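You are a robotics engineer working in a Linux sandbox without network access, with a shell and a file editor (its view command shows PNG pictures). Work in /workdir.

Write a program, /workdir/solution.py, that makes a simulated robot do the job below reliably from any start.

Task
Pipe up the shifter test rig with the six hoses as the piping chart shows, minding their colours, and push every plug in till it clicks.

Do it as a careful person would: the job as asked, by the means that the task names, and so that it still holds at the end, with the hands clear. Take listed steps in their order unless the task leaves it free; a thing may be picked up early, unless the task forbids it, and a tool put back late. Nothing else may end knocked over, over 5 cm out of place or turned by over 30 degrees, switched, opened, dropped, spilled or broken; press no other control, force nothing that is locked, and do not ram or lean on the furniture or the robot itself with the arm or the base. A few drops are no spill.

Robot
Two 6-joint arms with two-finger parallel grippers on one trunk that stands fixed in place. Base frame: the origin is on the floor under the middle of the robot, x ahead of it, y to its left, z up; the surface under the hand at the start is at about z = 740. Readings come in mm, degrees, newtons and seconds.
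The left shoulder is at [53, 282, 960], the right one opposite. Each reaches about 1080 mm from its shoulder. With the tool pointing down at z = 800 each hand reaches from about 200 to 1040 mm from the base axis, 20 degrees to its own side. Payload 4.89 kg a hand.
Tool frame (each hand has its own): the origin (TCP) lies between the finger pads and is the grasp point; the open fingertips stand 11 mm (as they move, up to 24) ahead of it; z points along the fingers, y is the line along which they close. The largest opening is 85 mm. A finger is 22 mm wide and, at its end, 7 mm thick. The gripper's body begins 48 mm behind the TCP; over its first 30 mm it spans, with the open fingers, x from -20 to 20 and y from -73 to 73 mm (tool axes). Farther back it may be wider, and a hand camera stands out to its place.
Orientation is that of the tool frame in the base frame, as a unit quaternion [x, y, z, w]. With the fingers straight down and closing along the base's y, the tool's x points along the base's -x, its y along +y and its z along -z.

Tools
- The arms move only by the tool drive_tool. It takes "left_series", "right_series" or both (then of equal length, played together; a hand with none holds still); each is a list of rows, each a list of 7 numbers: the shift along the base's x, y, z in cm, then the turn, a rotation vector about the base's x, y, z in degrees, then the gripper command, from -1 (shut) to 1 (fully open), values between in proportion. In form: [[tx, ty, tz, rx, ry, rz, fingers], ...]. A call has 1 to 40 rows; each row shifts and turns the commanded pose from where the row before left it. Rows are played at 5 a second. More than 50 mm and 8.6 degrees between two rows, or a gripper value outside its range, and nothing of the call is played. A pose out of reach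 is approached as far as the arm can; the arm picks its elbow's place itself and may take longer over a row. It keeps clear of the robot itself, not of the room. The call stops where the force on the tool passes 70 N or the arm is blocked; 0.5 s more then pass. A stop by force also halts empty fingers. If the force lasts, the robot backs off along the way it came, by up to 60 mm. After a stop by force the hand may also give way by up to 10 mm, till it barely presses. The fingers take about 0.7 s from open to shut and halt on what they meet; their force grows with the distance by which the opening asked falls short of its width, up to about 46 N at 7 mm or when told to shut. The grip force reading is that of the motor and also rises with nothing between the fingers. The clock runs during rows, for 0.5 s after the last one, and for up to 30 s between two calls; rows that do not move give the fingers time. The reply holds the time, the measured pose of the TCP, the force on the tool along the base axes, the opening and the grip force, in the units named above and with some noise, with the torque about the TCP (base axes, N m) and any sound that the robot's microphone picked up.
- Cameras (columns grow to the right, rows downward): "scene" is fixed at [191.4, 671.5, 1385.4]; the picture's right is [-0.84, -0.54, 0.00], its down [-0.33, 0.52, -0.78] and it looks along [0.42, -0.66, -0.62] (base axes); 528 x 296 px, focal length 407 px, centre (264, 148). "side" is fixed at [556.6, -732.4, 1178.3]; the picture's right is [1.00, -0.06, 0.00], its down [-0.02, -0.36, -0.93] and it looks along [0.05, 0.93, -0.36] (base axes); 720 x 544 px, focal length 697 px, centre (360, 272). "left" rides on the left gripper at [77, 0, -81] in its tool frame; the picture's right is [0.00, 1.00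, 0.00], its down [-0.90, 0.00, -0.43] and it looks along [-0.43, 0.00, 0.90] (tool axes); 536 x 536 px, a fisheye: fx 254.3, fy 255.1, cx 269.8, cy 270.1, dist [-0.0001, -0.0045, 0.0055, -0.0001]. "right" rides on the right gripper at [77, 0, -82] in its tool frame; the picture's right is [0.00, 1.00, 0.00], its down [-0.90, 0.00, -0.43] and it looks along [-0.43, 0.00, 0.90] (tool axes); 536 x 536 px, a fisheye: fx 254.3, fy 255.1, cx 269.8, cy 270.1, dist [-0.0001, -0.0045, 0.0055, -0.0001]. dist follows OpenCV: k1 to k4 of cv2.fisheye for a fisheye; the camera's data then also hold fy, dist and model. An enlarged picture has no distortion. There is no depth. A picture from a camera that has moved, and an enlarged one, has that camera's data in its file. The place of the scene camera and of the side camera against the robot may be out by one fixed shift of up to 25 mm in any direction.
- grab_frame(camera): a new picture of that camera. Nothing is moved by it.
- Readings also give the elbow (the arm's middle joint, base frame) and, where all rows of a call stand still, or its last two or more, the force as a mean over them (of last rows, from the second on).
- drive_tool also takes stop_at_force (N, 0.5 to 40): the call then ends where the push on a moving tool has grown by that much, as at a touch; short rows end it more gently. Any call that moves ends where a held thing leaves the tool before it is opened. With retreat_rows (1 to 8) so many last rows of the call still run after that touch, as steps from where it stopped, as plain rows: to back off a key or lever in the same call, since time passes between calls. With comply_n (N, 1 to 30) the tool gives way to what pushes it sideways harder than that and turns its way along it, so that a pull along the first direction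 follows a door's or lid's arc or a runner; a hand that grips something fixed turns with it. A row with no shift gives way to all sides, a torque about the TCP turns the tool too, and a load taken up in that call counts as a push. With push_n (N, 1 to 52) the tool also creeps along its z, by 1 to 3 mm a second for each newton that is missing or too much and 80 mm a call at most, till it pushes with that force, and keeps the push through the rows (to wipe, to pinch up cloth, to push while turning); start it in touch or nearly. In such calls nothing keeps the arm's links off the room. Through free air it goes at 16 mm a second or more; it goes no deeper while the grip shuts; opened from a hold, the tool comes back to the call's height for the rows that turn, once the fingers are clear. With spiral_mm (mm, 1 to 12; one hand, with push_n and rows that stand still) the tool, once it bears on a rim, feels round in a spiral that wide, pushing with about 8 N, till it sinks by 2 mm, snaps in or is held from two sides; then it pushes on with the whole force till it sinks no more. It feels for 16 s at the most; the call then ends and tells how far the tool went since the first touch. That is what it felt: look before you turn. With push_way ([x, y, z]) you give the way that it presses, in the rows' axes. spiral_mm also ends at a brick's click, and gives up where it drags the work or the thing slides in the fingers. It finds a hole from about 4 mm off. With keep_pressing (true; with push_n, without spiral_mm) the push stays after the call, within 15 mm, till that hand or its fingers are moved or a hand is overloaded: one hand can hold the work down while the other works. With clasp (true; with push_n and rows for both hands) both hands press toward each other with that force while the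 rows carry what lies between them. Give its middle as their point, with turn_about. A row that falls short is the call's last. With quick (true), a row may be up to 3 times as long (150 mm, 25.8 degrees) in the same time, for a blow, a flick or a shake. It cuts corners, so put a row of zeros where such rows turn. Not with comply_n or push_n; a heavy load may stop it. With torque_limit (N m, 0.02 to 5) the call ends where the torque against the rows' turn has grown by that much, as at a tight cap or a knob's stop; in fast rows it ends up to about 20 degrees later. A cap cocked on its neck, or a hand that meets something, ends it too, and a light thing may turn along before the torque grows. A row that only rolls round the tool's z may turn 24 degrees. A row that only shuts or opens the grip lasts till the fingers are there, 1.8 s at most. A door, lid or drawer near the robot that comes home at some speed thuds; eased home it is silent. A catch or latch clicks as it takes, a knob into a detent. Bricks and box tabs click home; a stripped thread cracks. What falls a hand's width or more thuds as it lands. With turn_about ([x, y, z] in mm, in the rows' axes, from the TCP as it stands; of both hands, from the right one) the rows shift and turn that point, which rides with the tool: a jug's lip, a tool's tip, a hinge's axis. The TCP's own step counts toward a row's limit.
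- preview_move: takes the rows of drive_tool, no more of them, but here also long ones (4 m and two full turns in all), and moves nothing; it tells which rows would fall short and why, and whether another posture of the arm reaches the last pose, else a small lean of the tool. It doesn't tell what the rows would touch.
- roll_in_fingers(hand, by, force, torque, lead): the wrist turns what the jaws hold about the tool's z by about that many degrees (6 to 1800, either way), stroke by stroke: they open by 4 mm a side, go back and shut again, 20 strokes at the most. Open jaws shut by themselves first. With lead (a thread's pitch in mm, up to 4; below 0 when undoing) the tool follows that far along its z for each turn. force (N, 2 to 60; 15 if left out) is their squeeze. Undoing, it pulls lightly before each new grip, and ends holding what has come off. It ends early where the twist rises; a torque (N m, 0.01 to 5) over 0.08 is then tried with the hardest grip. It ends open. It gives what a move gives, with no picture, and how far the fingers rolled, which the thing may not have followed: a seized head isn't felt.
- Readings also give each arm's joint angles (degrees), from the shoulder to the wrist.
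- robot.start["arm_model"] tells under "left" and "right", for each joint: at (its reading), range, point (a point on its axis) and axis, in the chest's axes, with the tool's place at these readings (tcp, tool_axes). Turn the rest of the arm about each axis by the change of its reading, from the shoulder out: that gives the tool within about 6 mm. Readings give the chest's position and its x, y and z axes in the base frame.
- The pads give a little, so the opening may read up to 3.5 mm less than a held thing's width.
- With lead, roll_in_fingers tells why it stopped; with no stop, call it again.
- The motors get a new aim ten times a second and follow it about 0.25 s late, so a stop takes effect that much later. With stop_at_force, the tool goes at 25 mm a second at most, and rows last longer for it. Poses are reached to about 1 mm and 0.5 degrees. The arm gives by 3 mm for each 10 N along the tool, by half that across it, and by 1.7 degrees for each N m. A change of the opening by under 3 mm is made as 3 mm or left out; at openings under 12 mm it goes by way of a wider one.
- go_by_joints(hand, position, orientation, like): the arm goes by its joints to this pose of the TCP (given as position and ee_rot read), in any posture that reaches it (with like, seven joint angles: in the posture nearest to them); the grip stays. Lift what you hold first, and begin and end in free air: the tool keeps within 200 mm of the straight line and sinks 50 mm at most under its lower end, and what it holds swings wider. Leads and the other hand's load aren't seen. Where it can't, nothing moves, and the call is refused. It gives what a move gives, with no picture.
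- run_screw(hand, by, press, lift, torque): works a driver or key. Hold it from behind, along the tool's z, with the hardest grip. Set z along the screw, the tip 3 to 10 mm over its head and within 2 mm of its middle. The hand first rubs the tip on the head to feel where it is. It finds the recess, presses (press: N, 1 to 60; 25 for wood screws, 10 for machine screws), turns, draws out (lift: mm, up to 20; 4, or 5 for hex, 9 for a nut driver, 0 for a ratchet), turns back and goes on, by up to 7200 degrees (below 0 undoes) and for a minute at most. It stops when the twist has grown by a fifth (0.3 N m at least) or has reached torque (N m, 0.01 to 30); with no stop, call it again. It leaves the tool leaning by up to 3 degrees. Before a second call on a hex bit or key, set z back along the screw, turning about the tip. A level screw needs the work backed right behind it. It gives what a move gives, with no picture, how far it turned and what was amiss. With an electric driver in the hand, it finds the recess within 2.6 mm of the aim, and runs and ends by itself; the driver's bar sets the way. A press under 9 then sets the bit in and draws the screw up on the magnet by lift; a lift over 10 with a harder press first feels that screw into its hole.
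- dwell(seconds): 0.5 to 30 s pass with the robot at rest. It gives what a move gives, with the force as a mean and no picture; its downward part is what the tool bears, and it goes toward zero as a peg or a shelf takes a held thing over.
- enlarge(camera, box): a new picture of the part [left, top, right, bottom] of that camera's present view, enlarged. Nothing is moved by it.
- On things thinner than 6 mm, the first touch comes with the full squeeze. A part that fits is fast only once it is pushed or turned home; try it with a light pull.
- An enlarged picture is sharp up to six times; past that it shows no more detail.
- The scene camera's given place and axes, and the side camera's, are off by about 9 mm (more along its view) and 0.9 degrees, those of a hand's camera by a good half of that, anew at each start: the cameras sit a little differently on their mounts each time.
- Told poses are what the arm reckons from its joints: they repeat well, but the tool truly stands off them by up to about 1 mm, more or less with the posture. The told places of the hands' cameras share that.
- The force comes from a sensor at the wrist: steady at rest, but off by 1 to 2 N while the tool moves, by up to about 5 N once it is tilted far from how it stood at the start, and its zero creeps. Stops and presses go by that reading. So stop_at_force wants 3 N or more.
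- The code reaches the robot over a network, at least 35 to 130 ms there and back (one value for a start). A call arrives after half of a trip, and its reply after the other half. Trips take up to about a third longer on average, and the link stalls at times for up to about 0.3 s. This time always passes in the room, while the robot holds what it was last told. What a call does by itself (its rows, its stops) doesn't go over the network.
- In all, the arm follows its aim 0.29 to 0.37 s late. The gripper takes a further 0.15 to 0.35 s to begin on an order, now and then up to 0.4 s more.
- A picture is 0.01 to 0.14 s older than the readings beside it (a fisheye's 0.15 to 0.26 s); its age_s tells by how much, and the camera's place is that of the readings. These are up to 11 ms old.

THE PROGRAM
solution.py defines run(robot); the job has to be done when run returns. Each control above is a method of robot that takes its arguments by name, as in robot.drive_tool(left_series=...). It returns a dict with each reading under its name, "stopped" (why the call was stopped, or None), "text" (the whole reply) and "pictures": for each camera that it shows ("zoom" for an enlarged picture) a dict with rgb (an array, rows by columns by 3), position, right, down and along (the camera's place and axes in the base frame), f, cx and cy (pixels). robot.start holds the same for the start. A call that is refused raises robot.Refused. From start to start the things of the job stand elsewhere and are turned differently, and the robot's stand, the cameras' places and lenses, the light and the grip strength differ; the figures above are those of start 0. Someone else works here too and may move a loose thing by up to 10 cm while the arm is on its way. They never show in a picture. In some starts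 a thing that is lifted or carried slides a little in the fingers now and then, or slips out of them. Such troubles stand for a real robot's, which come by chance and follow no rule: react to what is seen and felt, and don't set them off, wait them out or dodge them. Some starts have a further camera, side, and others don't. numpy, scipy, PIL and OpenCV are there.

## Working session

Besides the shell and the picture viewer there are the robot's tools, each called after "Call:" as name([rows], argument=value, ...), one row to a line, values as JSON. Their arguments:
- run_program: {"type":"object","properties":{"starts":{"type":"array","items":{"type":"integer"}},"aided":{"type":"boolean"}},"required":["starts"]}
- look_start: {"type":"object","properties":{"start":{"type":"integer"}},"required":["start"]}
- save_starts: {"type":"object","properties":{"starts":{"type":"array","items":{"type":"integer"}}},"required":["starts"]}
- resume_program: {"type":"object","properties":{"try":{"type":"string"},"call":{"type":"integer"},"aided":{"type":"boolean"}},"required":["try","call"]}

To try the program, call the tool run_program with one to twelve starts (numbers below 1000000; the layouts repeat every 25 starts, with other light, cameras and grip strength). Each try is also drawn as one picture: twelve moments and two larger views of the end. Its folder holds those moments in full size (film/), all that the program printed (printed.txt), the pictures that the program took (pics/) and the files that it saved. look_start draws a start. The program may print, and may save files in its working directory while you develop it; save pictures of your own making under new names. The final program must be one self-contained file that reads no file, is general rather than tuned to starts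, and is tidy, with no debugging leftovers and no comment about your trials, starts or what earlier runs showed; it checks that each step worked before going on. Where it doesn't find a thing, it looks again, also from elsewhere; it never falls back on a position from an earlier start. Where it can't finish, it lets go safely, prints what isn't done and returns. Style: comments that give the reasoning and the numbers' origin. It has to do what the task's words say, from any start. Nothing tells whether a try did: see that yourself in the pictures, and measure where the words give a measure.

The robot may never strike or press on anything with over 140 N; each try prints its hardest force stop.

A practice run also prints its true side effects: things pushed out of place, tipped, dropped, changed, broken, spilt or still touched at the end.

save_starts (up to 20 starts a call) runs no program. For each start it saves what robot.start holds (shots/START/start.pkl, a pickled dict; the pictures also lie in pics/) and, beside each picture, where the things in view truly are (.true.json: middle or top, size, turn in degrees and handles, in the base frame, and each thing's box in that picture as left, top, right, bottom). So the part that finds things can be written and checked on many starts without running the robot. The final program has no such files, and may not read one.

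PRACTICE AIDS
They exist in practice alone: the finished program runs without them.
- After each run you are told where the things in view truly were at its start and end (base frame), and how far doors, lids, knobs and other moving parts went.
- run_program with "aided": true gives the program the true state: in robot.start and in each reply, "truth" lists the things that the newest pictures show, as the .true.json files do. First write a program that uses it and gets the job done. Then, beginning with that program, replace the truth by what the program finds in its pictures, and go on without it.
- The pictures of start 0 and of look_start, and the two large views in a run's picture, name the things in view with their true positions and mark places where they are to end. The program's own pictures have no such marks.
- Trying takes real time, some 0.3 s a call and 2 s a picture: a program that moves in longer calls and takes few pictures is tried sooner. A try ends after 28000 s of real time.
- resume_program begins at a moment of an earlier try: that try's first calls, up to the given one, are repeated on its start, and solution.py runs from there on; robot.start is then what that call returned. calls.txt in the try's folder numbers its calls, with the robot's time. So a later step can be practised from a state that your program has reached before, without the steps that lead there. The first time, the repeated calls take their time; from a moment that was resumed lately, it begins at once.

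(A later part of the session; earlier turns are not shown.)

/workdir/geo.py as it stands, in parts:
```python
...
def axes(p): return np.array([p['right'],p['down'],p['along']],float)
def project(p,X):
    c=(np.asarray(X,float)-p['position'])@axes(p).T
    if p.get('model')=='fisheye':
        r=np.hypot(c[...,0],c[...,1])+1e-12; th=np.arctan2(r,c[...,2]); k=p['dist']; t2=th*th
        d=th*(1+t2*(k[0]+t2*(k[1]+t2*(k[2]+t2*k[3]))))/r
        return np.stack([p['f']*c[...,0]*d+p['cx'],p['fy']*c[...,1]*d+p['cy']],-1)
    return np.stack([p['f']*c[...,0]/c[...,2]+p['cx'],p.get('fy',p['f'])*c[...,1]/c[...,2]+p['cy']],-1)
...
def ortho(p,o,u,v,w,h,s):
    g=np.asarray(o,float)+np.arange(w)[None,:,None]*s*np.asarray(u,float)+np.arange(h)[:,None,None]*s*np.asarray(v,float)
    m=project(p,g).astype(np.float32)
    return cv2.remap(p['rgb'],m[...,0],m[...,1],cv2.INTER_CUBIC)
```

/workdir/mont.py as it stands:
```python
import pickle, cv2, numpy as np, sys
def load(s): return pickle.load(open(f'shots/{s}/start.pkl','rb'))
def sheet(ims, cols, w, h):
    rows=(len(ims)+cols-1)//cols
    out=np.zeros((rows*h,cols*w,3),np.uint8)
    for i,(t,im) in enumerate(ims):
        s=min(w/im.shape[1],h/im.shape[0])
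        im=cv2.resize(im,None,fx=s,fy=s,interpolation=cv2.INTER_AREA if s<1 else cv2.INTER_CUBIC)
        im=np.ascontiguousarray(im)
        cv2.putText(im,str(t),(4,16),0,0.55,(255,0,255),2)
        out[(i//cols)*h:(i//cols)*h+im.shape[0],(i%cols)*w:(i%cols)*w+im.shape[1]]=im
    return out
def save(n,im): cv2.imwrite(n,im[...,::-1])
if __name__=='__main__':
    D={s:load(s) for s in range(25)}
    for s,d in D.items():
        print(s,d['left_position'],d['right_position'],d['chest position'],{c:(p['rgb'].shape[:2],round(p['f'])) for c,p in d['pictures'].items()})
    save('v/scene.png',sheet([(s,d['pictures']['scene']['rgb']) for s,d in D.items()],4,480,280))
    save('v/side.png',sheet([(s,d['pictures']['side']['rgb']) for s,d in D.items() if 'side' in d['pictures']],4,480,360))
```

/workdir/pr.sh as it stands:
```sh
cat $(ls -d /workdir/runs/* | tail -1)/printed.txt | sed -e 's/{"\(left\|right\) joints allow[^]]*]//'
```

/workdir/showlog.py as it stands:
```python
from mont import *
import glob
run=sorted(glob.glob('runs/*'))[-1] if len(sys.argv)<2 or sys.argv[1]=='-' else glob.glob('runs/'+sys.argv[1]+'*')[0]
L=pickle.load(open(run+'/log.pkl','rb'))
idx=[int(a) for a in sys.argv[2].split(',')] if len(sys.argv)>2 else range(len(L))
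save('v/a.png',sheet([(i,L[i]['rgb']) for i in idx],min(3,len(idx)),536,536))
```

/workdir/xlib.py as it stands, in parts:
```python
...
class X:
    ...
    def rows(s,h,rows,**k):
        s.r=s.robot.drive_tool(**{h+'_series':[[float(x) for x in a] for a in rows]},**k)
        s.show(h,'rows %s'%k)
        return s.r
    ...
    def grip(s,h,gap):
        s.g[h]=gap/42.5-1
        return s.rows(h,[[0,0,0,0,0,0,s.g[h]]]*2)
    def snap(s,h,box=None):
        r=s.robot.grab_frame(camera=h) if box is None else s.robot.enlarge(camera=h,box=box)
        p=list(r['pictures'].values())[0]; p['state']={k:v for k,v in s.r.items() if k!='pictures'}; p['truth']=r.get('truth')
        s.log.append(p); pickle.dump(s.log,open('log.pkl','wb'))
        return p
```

View /workdir/v/a.png

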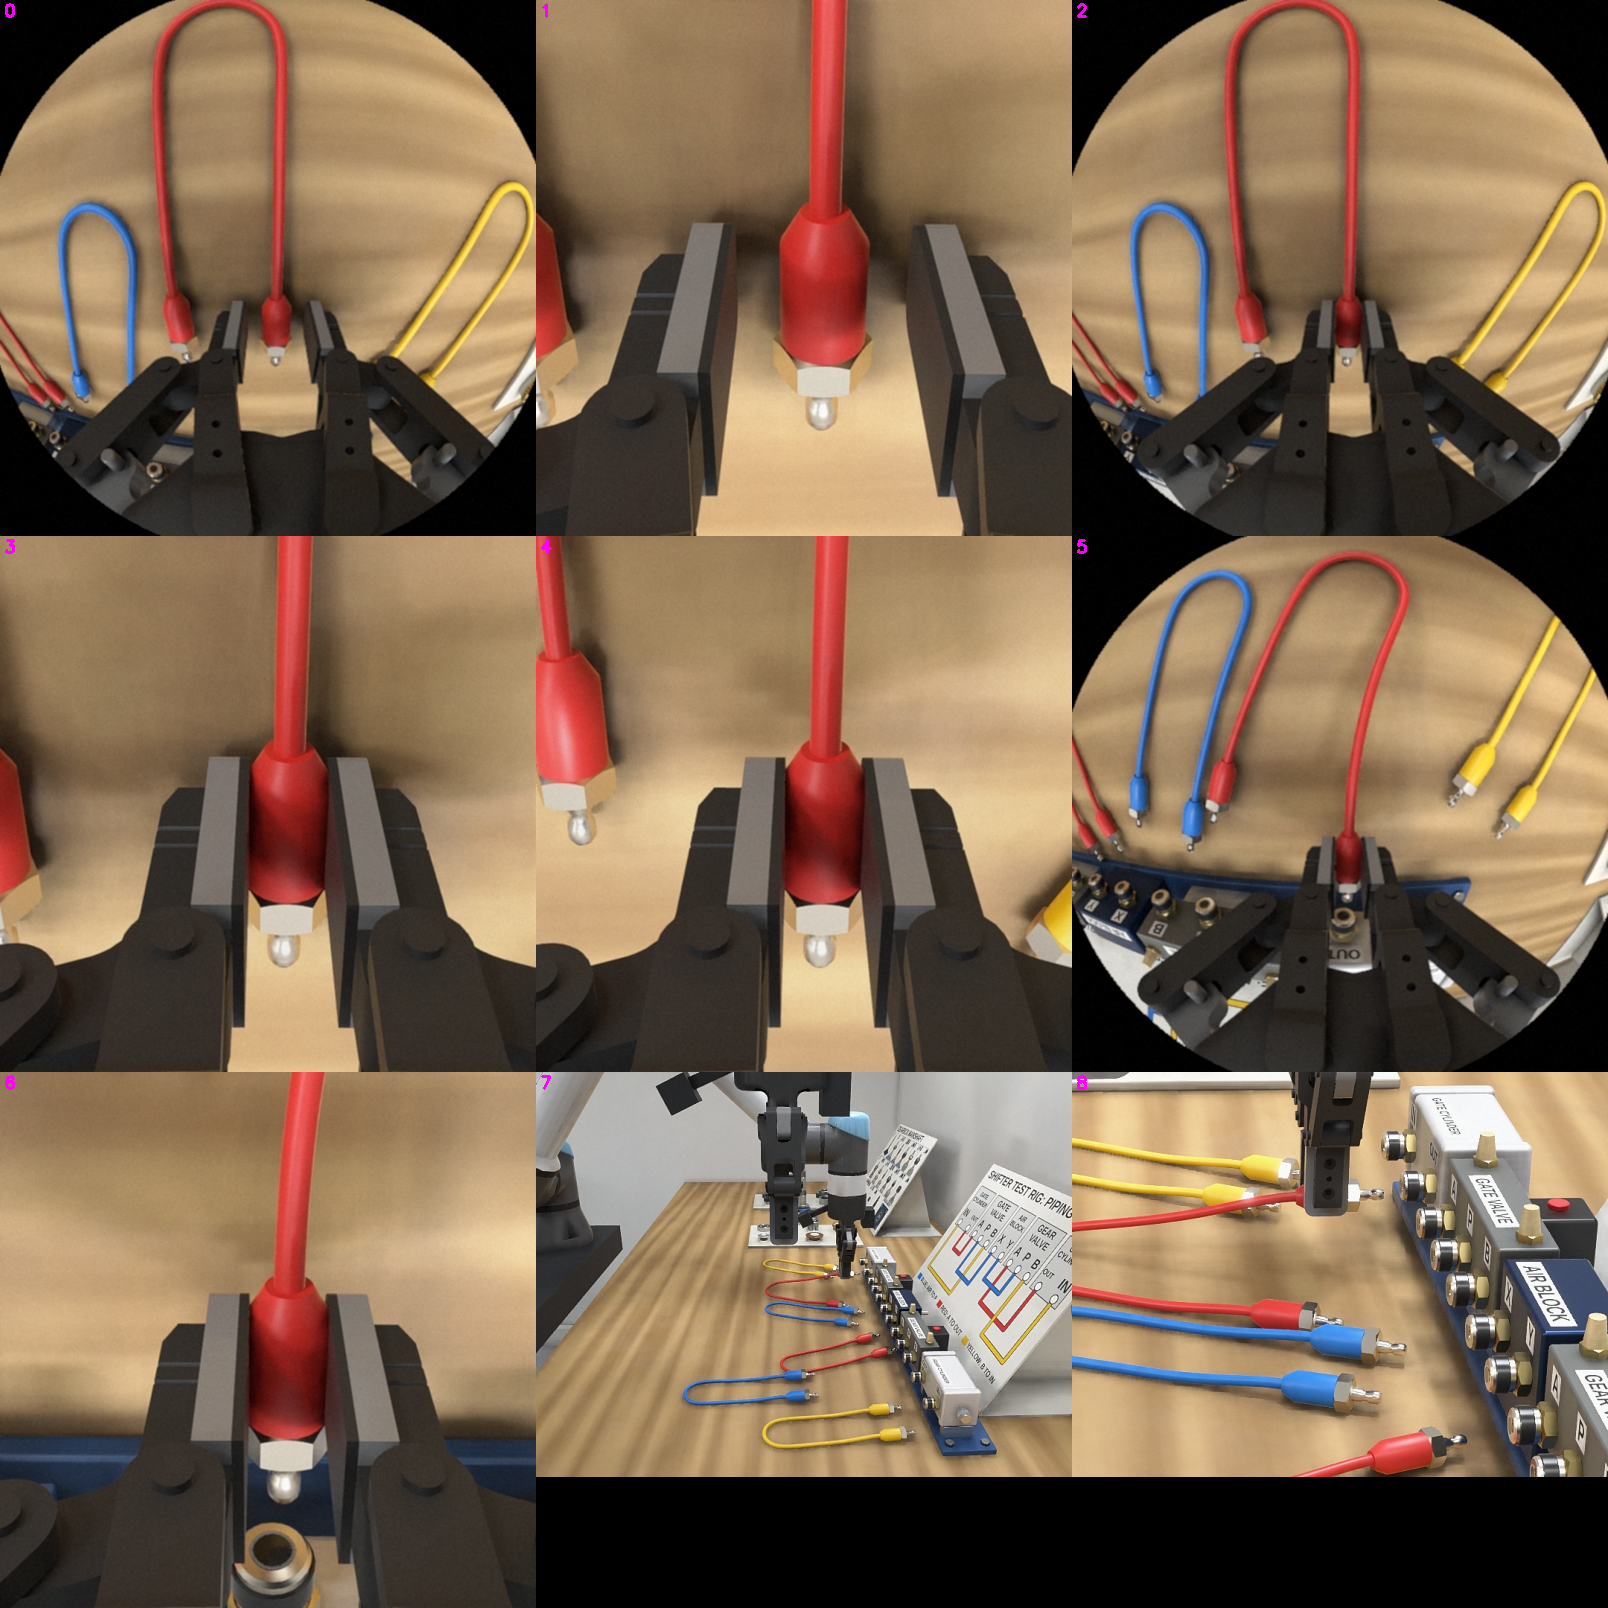

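```bash
cd /workdir; python3 showlog.py - 0,1,3
```

```text
(no output)
```

View /workdir/v/a.png

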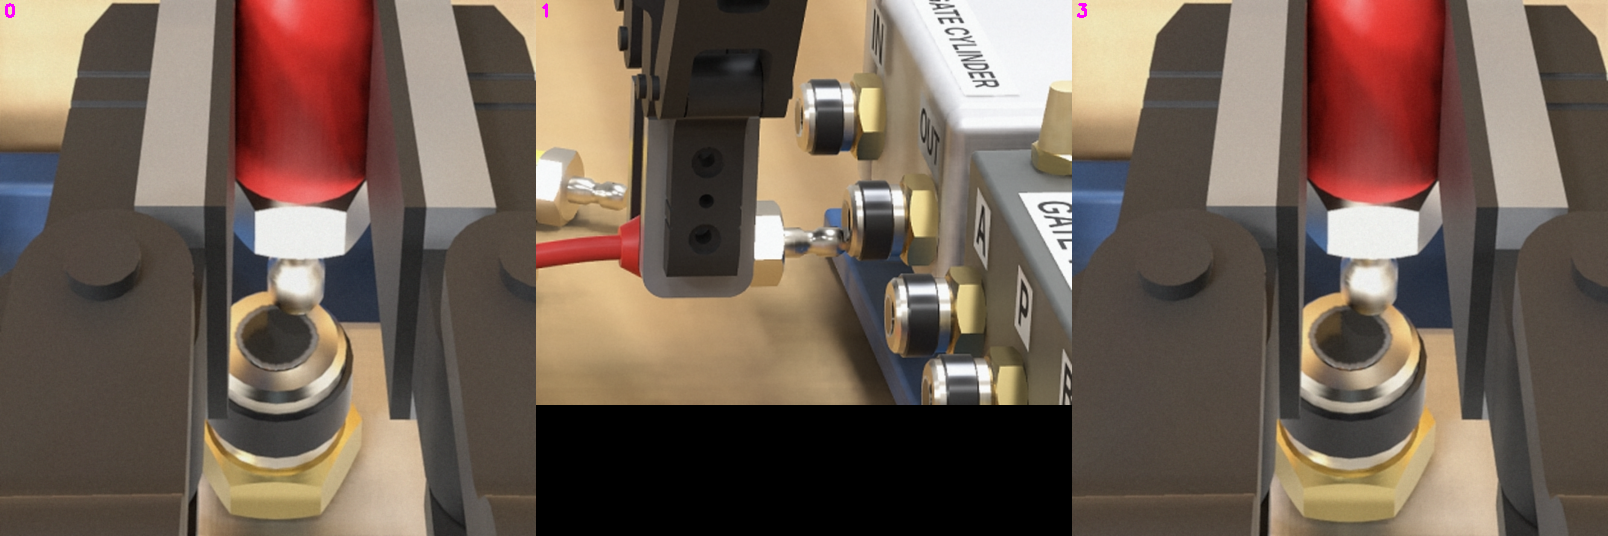

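```bash
cd /workdir; cat xlib.py > solution.py; cat >> solution.py <<'E'
def run(robot):
    x=X(robot); h='left'; x.g[h]=-1
    Z=[0,0,0,0,0,0,-1]
    x.rows(h,[[0.5,-0.17,0.5,0,0,0,-1]]+[Z]*2)
    x.rows(h,[[0.4,0,0,0,0,0,-1]]+[Z]*2)
    x.snap(h,[225,310,315,400]); x.snap('side',[400,240,470,292])
    for i in range(18):
        r=x.rows(h,[[0.15,0,0,0,0,0,-1]]+[Z]*2)
        if r[h+'_contact_force'][0]<-35: break
    x.snap(h,[225,310,315,400]); x.snap('side',[400,240,470,292])
    for i in range(12):
        r=x.rows(h,[[-0.15,0,0,0,0,0,-1]]+[Z]*2)
        if r[h+'_contact_force'][0]>4: break
    x.grip(h,26)
    x.rows(h,[[0,0,3,0,0,0,x.g[h]]]*3)
    x.snap(h); x.snap('side',[330,230,510,366])
E
```

```text
(no output)
```

Call:
resume_program(try="runs/005_start0", call=22)

```text
start 0: the program ran to its end; ended at 59 s after 37 calls; force stops 0; side effects: none; picture: runs/007_start0/film.png
truly, at the start (base frame, mm): blue hose middle [599.0, 148.0, 743.0]; blue hose plug middle [699.0, 136.0, 747.0], turned -112.0 degrees; blue hose plug middle [680.0, 88.0, 747.0], turned -112.0 degrees; blue hose middle [491.0, -109.0, 743.0]; blue hose plug middle [587.0, -80.0, 747.0], turned -88.0 degrees; blue hose plug middle [589.0, -131.0, 747.0], turned -88.0 degrees; red hose middle [512.0, 240.0, 743.0]; red hose plug middle [611.0, 261.0, 747.0], turned -93.0 degrees; red hose plug middle [608.0, 209.0, 747.0], turned -93.0 degrees; red hose middle [626.0, -25.0, 743.0]; red hose plug middle [709.0, 31.0, 747.0], turned -71.0 degrees; red hose plug middle [726.0, -18.0, 747.0], turned -71.0 degrees; yellow hose middle [589.0, 390.0, 743.0]; yellow hose plug middle [687.0, 365.0, 747.0], turned -119.0 degrees; yellow hose plug middle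 [661.0, 320.0, 747.0], turned -119.0 degrees; yellow hose middle [603.0, -200.0, 743.0]
truly, at the end (base frame, mm): blue hose middle [599.0, 148.0, 743.0]; blue hose plug middle [699.0, 136.0, 747.0], turned -111.0 degrees; blue hose plug middle [680.0, 88.0, 747.0], turned -112.0 degrees; blue hose middle [491.0, -109.0, 743.0]; blue hose plug middle [587.0, -80.0, 747.0], turned -88.0 degrees; blue hose plug middle [589.0, -131.0, 747.0], turned -88.0 degrees; red hose middle [616.0, 237.0, 755.0]; red hose plug middle [725.0, 243.0, 784.0], turned -90.0 degrees; red hose plug middle [681.0, 161.0, 748.0], turned -119.0 degrees; red hose middle [626.0, -25.0, 743.0]; red hose plug middle [709.0, 31.0, 747.0], turned -71.0 degrees; red hose plug middle [726.0, -18.0, 747.0], turned -71.0 degrees; yellow hose middle [589.0, 390.0, 743.0]; yellow hose plug middle [687.0, 365.0, 747.0], turned -119.0 degrees; yellow hose plug middle [661.0, 320.0, 747.0], turned -119.0 degrees; yellow hose middle [603.0, -200.0, 743.0]
.4 None {"left joints allow a turn about the tool's z of": [170.0, -170.0]}
rows {} 43.3 left [717.6, 244.0, 803.6] [-0.2  1.3  0. ] F [-39.8, -0.2, 8.0] T [-0.01, 0.25, 0.04] gap 14.5 46.0 None {"left joints allow a turn about the tool's z of": [170.0, -170.0]}
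rows {} 44.6 left [717.6, 244.0, 803.6] [-0.2  1.3  0. ] F [-32.6, -0.2, 6.8] T [-0.01, 0.36, 0.02] gap 14.5 45.5 None {"left joints allow a turn about the tool's z of": [170.0, -170.0]}
rows {} 45.9 left [717.6, 244.0, 803.6] [-0.2  1.1  0. ] F [-28.0, -1.2, 5.5] T [-0.06, 0.39, 0.02] gap 14.5 45.7 None {"left joints allow a turn about the tool's z of": [170.0, -170.0]}
rows {} 47.1 left [717.6, 244.0, 803.5] [-0.2  1.1  0. ] F [-25.6, -0.1, 5.5] T [-0.03, 0.35, 0.01] gap 14.5 45.9 None {"left joints allow a turn about the tool's z of": [170.0, -170.0]}
rows {} 48.4 left [717.5, 244.0, 803.5] [-0.2  1.   0. ] F [-21.1, -1.3, 4.4] T [-0.02, 0.34, 0.01] gap 14.5 45.4 None {"left joints allow a turn about the tool's z of": [170.0, -170.0]}
rows {} 49.7 left [717.4, 244.0, 803.4] [-0.2  0.7  0. ] F [-15.0, -0.9, 2.7] T [-0.08, 0.19, 0.0] gap 14.5 46.6 None {"left joints allow a turn about the tool's z of": [170.0, -170.0]}
rows {} 50.9 left [717.3, 244.1, 803.3] [-0.2  0.5  0. ] F [-11.2, -2.1, 2.1] T [-0.07, 0.12, -0.01] gap 14.5 45.1 None {"left joints allow a turn about the tool's z of": [170.0, -170.0]}
rows {} 52.2 left [717.1, 244.1, 803.2] [-0.3  0.2  0. ] F [-6.7, -3.1, 0.9] T [-0.1, 0.07, -0.01] gap 14.5 45.9 None {"left joints allow a turn about the tool's z of": [170.0, -170.0]}
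rows {} 53.4 left [717.1, 244.1, 803.1] [-0.3  0.   0. ] F [-3.8, -2.5, 0.7] T [-0.02, 0.02, -0.01] gap 14.5 45.7 None {"left joints allow a turn about the tool's z of": [170.0, -170.0]}
rows {} 54.7 left [716.9, 244.0, 802.9] [-0.3 -0.2  0. ] F [1.3, -2.9, 0.3] T [-0.12, -0.05, -0.02] gap 14.5 45.9 None {"left joints allow a turn about the tool's z of": [170.0, -170.0]}
rows {} 55.9 left [716.7, 244.0, 802.7] [-0.2 -0.6  0. ] F [7.7, -3.2, -1.4] T [-0.07, -0.14, -0.03] gap 14.5 45.9 None {"left joints allow a turn about the tool's z of": [170.0, -170.0]}
rows {} 57.8 left [716.7, 244.0, 802.7] [-0.2 -0.6  0. ] F [-0.8, 0.2, 0.1] T [-0.05, -0.1, 0.0] gap 25.5 0.0 None {"left joints allow a turn about the tool's z of": [170.0, -170.0]}
rows {} 59.1 left [714.3, 245.0, 893.5] [-0.2 -0.1  0. ] F [-0.6, 0.5, 0.0] T [-0.06, -0.08, 0.0] gap 25.5 0.1 None {"left joints allow a turn about the tool's z of": [170.0, -170.0]}
```

```bash
cd /workdir; ./pr.sh | cut -c8-| head -22; python3 showlog.py -
```

```text
 20.6 left [699.8, 244.5, 803.2] [-0.2 -0.2  0. ] F [-0.7, 0.7, -0.2] T [-0.1, -0.09, -0.01] gap 14.5 45.2 None }
 21.8 left [703.8, 244.5, 803.0] [-0.2 -0.3  0. ] F [-0.9, 0.7, 0.1] T [-0.1, -0.12, 0.0] gap 14.5 45.2 None }
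 23.2 left [705.5, 244.1, 803.1] [-0.2 -0.3  0. ] F [-0.6, 0.6, -0.5] T [-0.09, -0.08, 0.0] gap 14.5 45.9 None }
 24.4 left [706.2, 243.9, 803.1] [-0.3 -0.3 -0.1] F [-2.0, -1.9, 0.2] T [-0.06, -0.05, -0.06] gap 14.5 45.8 None }
 25.7 left [707.2, 244.0, 803.3] [-0.2 -0.2 -0.1] F [-4.9, -1.4, 1.0] T [-0.01, -0.02, -0.05] gap 14.5 46.2 None }
 26.9 left [708.0, 244.3, 803.3] [-0.2 -0.1  0. ] F [-6.6, -0.6, 1.3] T [-0.06, 0.02, -0.03] gap 14.5 45.8 None }
 28.2 left [709.2, 244.3, 803.2] [-0.3 -0.1 -0.1] F [-6.7, -2.2, 1.6] T [-0.05, 0.03, -0.08] gap 14.5 45.5 None }
 29.5 left [710.6, 244.0, 803.4] [-0.3  0.  -0.1] F [-8.5, -2.6, 1.9] T [-0.01, 0.03, -0.08] gap 14.5 46.4 None }
 30.7 left [711.3, 244.0, 803.3] [-0.3  0.1 -0.1] F [-10.2, -2.2, 2.2] T [-0.02, 0.06, -0.06] gap 14.5 45.5 None }
 32.0 left [711.4, 244.0, 803.4] [-0.2  0.2 -0.1] F [-14.0, -0.9, 3.6] T [-0.06, 0.09, -0.04] gap 14.5 45.5 None }
 33.2 left [712.2, 243.8, 803.6] [-0.2  0.3  0. ] F [-16.9, 0.1, 4.1] T [-0.04, 0.08, 0.0] gap 14.5 46.1 None }
 34.5 left [712.8, 244.1, 803.5] [-0.2  0.5 -0.1] F [-19.2, -1.0, 4.7] T [-0.05, 0.11, -0.04] gap 14.5 45.9 None }
 35.7 left [715.1, 244.1, 803.4] [-0.2  0.5 -0.1] F [-17.8, -0.9, 3.5] T [-0.08, 0.05, -0.03] gap 14.5 45.7 None }
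 37.0 left [715.2, 244.1, 803.5] [-0.2  0.6 -0.1] F [-22.1, -1.2, 4.8] T [-0.02, 0.1, -0.03] gap 14.5 45.8 None }
 38.2 left [717.2, 244.1, 803.6] [-0.2  0.6  0. ] F [-20.5, -0.5, 4.0] T [-0.02, 0.08, -0.01] gap 14.5 45.9 None , 'heard': 'snap'}
 39.5 left [717.3, 244.0, 803.6] [-0.2  0.8  0.1] F [-26.4, -0.1, 5.5] T [-0.02, 0.11, 0.05] gap 14.5 45.8 None }
 40.8 left [717.4, 244.0, 803.6] [-0.2  0.8  0.1] F [-29.0, -0.7, 5.5] T [-0.1, 0.1, 0.06] gap 14.5 46.1 None }
 42.0 left [717.4, 244.0, 803.6] [-0.2  0.9  0. ] F [-33.4, 0.2, 6.5] T [-0.06, 0.1, 0.04] gap 14.5 45.4 None }
 43.3 left [717.6, 244.0, 803.6] [-0.2  1.3  0. ] F [-39.8, -0.2, 8.0] T [-0.01, 0.25, 0.04] gap 14.5 46.0 None }
 44.6 left [717.6, 244.0, 803.6] [-0.2  1.3  0. ] F [-32.6, -0.2, 6.8] T [-0.01, 0.36, 0.02] gap 14.5 45.5 None }
 45.9 left [717.6, 244.0, 803.6] [-0.2  1.1  0. ] F [-28.0, -1.2, 5.5] T [-0.06, 0.39, 0.02] gap 14.5 45.7 None }
 47.1 left [717.6, 244.0, 803.5] [-0.2  1.1  0. ] F [-25.6, -0.1, 5.5] T [-0.03, 0.35, 0.01] gap 14.5 45.9 None }
```

View /workdir/v/a.png

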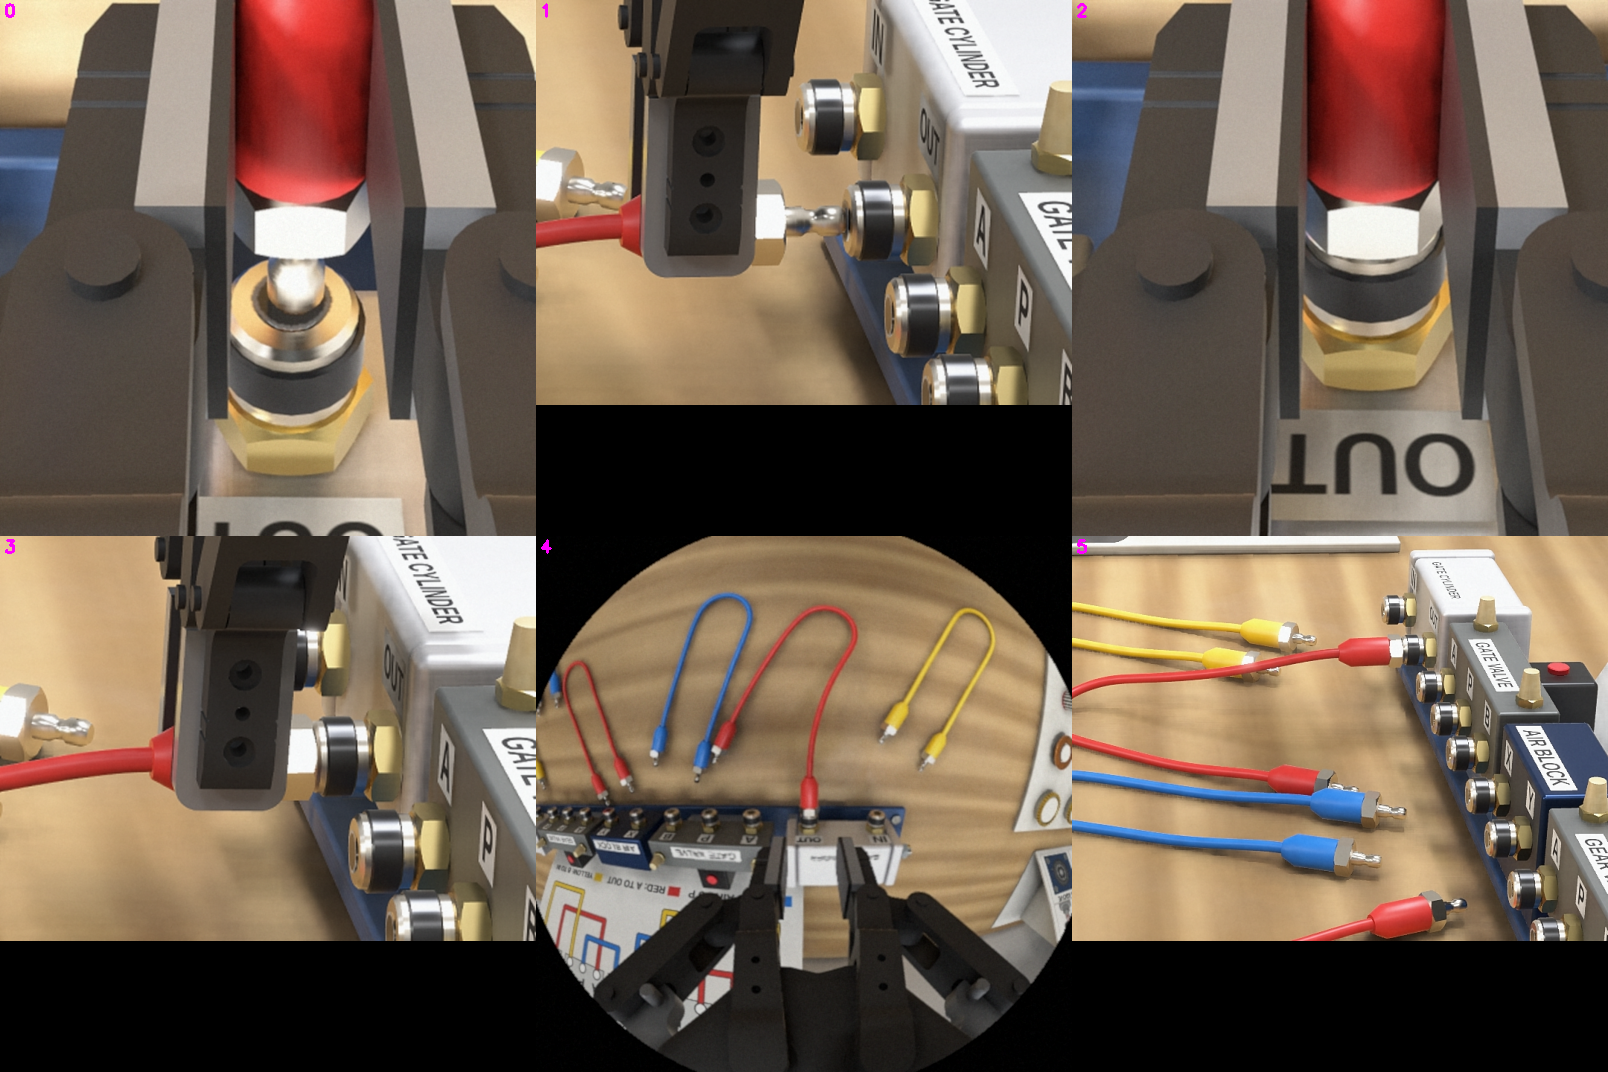

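```bash
cd /workdir; cat > camstat.py <<'E'
from mont import *
from geo import *
from scipy.spatial.transform import Rotation as Rot
ims=[]
for s in range(25):
    d=load(s); o=[]
    for h in('left','right'):
        p=d['pictures'][h]; R=Rot.from_quat(d[h+'_ee_rot']).as_matrix()
        c=R.T@(p['position']-d[h+'_position']); A=axes(p)@R
        o.append(f"{np.round(c,1)} {np.round(A[2],3)} {np.round(A[0,[0,2]],3)} f{p['f']} {p['cx']} {p['cy']}")
    if s<8: print(s,*o)
    if s<16: ims.append((s,d['pictures']['left' if s%2 else 'right']['rgb'][150:470,60:480]))
save('v/a.png',sheet(ims,4,420,320))
E
python3 camstat.py
```

```text
0 [ 76.1  -0.3 -80.6] [-0.43  -0.     0.903] [-0.002 -0.001] f254.3 269.8 270.1 [ 76.8   0.8 -81.8] [-0.429 -0.001  0.903] [-0.002  0.   ] f254.3 269.8 270.1
1 [ 76.   -0.9 -81. ] [-0.432  0.002  0.902] [ 0.001 -0.002] f254.3 269.8 270.1 [ 73.4   0.5 -74.9] [-0.431  0.002  0.902] [ 0.002 -0.001] f254.3 269.8 270.1
2 [ 75.2  -0.3 -80.5] [-0.431 -0.001  0.902] [0.001 0.002] f254.3 269.8 270.1 [ 76.8   1.3 -81.9] [-0.431 -0.     0.902] [-0.  0.] f254.3 269.8 270.1
3 [ 77.3  -0.8 -80.8] [-0.43   0.001  0.903] [-0.    -0.001] f254.3 269.8 270.1 [ 76.5  -0.1 -81.6] [-0.43   0.     0.903] [ 0.001 -0.   ] f254.3 269.8 270.1
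4 [ 77.5  -1.4 -80.7] [-0.432  0.001  0.902] [-0.    -0.001] f254.3 269.8 270.1 [ 75.8  -0.3 -81.8] [-0.431  0.001  0.902] [ 0.001 -0.001] f254.3 269.8 270.1
5 [ 76.7  -1.4 -80.5] [-0.428  0.     0.904] [0.001 0.   ] f254.3 269.8 270.1 [ 75.8  -0.  -81.9] [-0.428 -0.     0.904] [0.001 0.001] f254.3 269.8 270.1
6 [ 78.1  -1.5 -80.7] [-0.431 -0.001  0.903] [-0.001  0.   ] f254.3 269.8 270.1 [ 75.9  -0.2 -81.9] [-0.43  -0.002  0.903] [-0.002  0.001] f254.3 269.8 270.1
7 [ 78.    0.4 -80.5] [-0.431  0.001  0.902] [ 0.002 -0.   ] f254.3 269.8 270.1 [ 77.2  -0.6 -81.9] [-0.432  0.     0.902] [0.001 0.   ] f254.3 269.8 270.1
```

View /workdir/v/a.png

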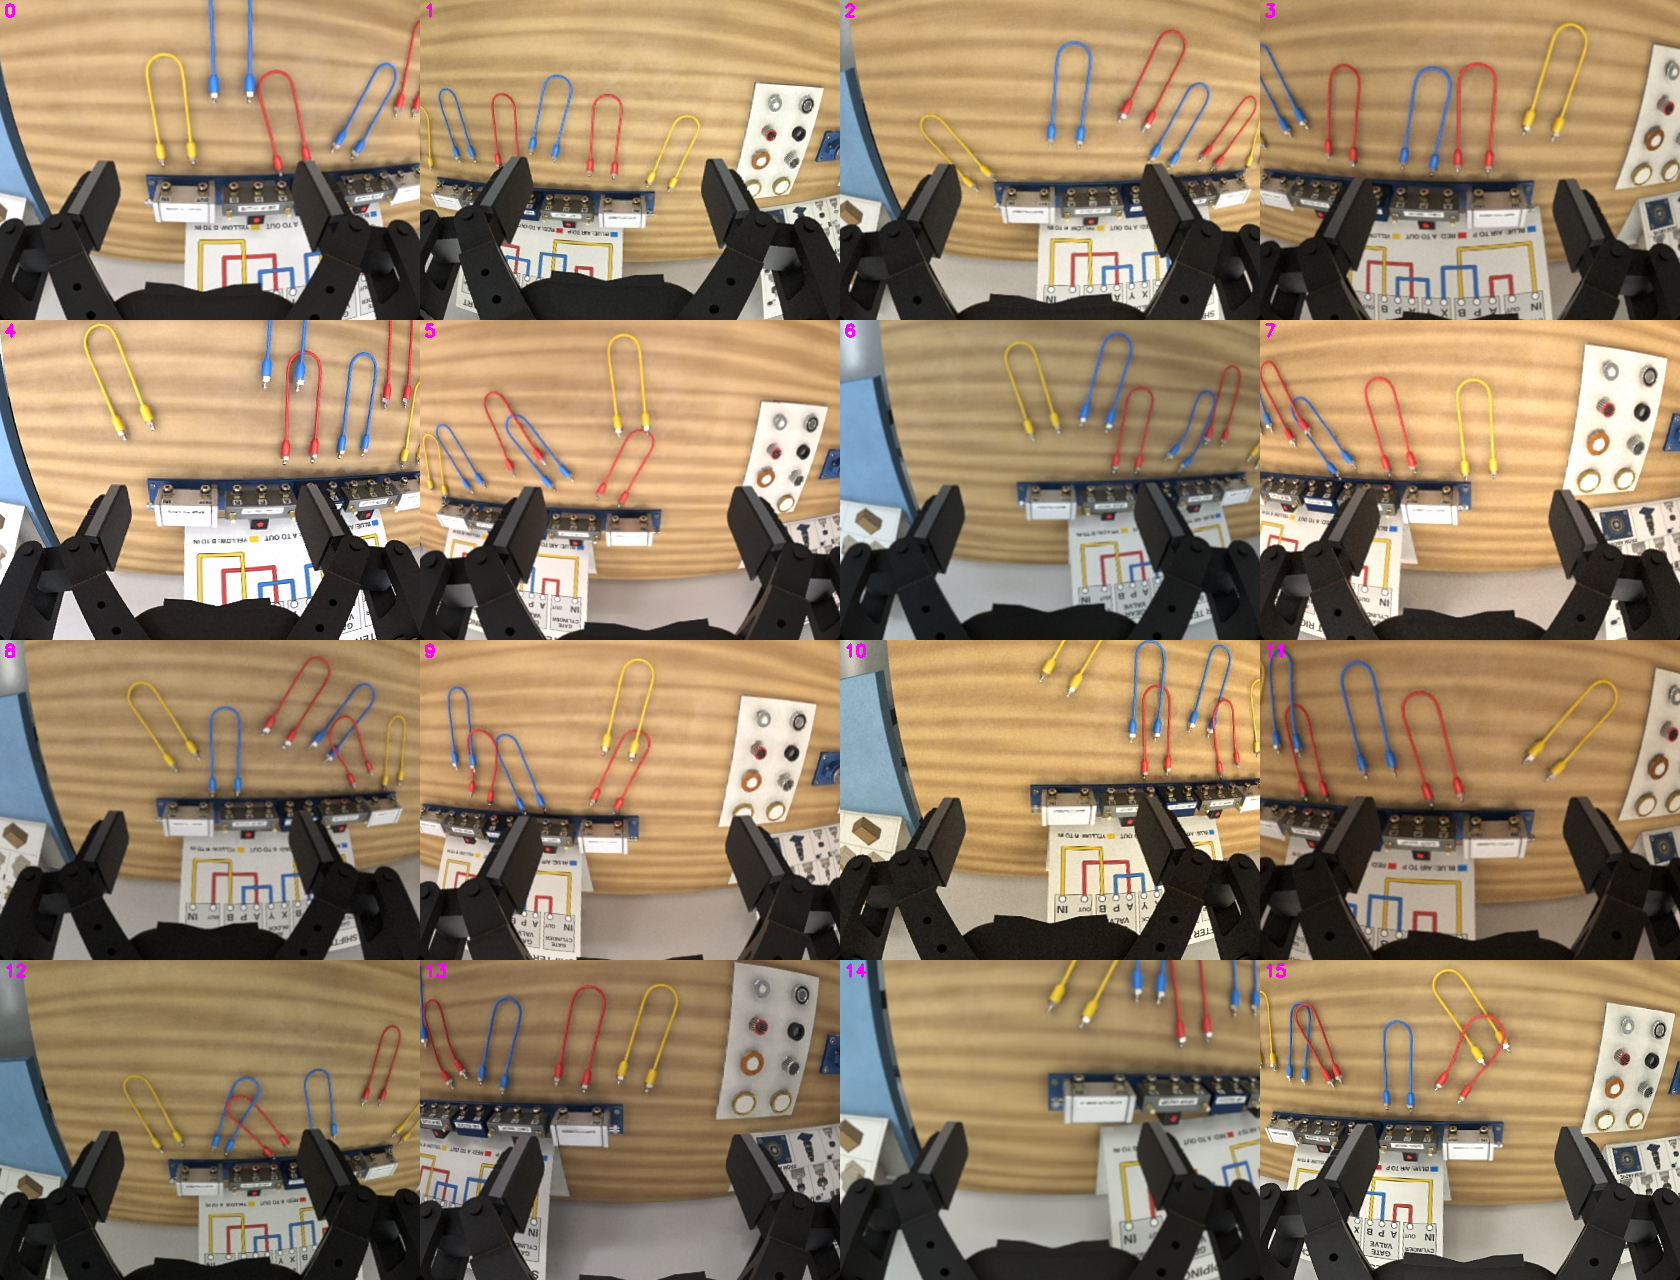

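```bash
cd /workdir; cat > t1.py <<'E'
from mont import *
from geo import *
from scipy.optimize import least_squares
from scipy.spatial.transform import Rotation as Rot
L=pickle.load(open('runs/004_start0/log.pkl','rb'))
P=[list(r['pictures'].values())[0] for r in L]
def fixed(p,c):
    q=dict(p); A=axes(p); q['position']=p['position']+c[3:]@A
    A2=Rot.from_rotvec(c[:3]).as_matrix().T@A
    q['right'],q['down'],q['along']=A2; return q
U=np.array([254,196,146,106,66,21,-21,-66,-106,-146,-196,-254.])
s=0.1; g=np.arange(-80,81)*s; r=np.hypot(*np.meshgrid(g,g))
K=((r>4.2)&(r<6.3)).astype(np.float32); K/=K.sum(); K2=(r<3.2).astype(np.float32); K-=K2/K2.sum()
obs=[]
for i in (1,3,5,7,9):
    for k,u in enumerate(U):
        c=np.array([739,50+u,782.]); uv=project(P[i],c)
        if not(25<uv[0]<510 and 25<uv[1]<510): continue
        a=ortho(P[i],c+[0,13,13],(0,-1,0),(0,0,-1),261,261,s).astype(np.float32).mean(2)
        R=cv2.matchTemplate(np.log(a+20),K,cv2.TM_CCORR); _,m,_,(x,y)=cv2.minMaxLoc(R)
        if m>0.3: obs.append((i,k,project(P[i],c+[0,5-x*s,5-y*s])))
def res(v):
    o=[]
    for i,k,uv in obs:
        o+=list(project(fixed(P[i],v[:6]),[735.5+v[6]*(v[7+k]-243),v[7+k],784])-uv)
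    return np.r_[o,v[8]-243]
f=least_squares(res,np.r_[np.zeros(7),U+47],loss='soft_l1'); v=f.x
print(len(obs),np.std(f.fun),np.degrees(v[:3]),v[3:7],np.round(v[7:]-v[7:].mean(),1),v[7:].mean())
y0=v[7:].mean(); p=fixed(P[1],v[:6])
a=ortho(p,(750,y0+320,830),(0,-1,0),(0,0,-1),1600,250,0.4)
b=ortho(p,(830,y0+320,746),(0,-1,0),(-1,0,0),1600,280,0.4)
c=ortho(p,(830,y0+320,808),(0,-1,0),(-1,0,0),1600,280,0.4)
o=np.vstack([a,b,c])
for k in range(0,1600,50): cv2.line(o,(k,0),(k,12),(255,0,255)); cv2.putText(o,str(int(320-k*.4)),(k,24),0,0.35,(255,0,255))
for k in range(0,250,25): cv2.putText(o,'-%d'%(830-k*.4),(0,k+4),0,0.35,(255,0,255))
for y in (250,530):
  for k in range(0,280,25): cv2.putText(o,'-%d'%(830-k*.4),(0,y+k+4),0,0.35,(255,0,255))
save('v/a.png',o)
E
python3 t1.py
```

```text
33 0.7974549429687415 [-0.05405565  0.22652957 -0.48498806] [-3.82558549  0.07994185 -3.35106432 -0.00395951] [ 255.6  195.8  145.8  105.8   65.8   21.   -20.9  -65.9 -105.9 -145.8
 -195.7 -255.5] 47.25228788215307
```

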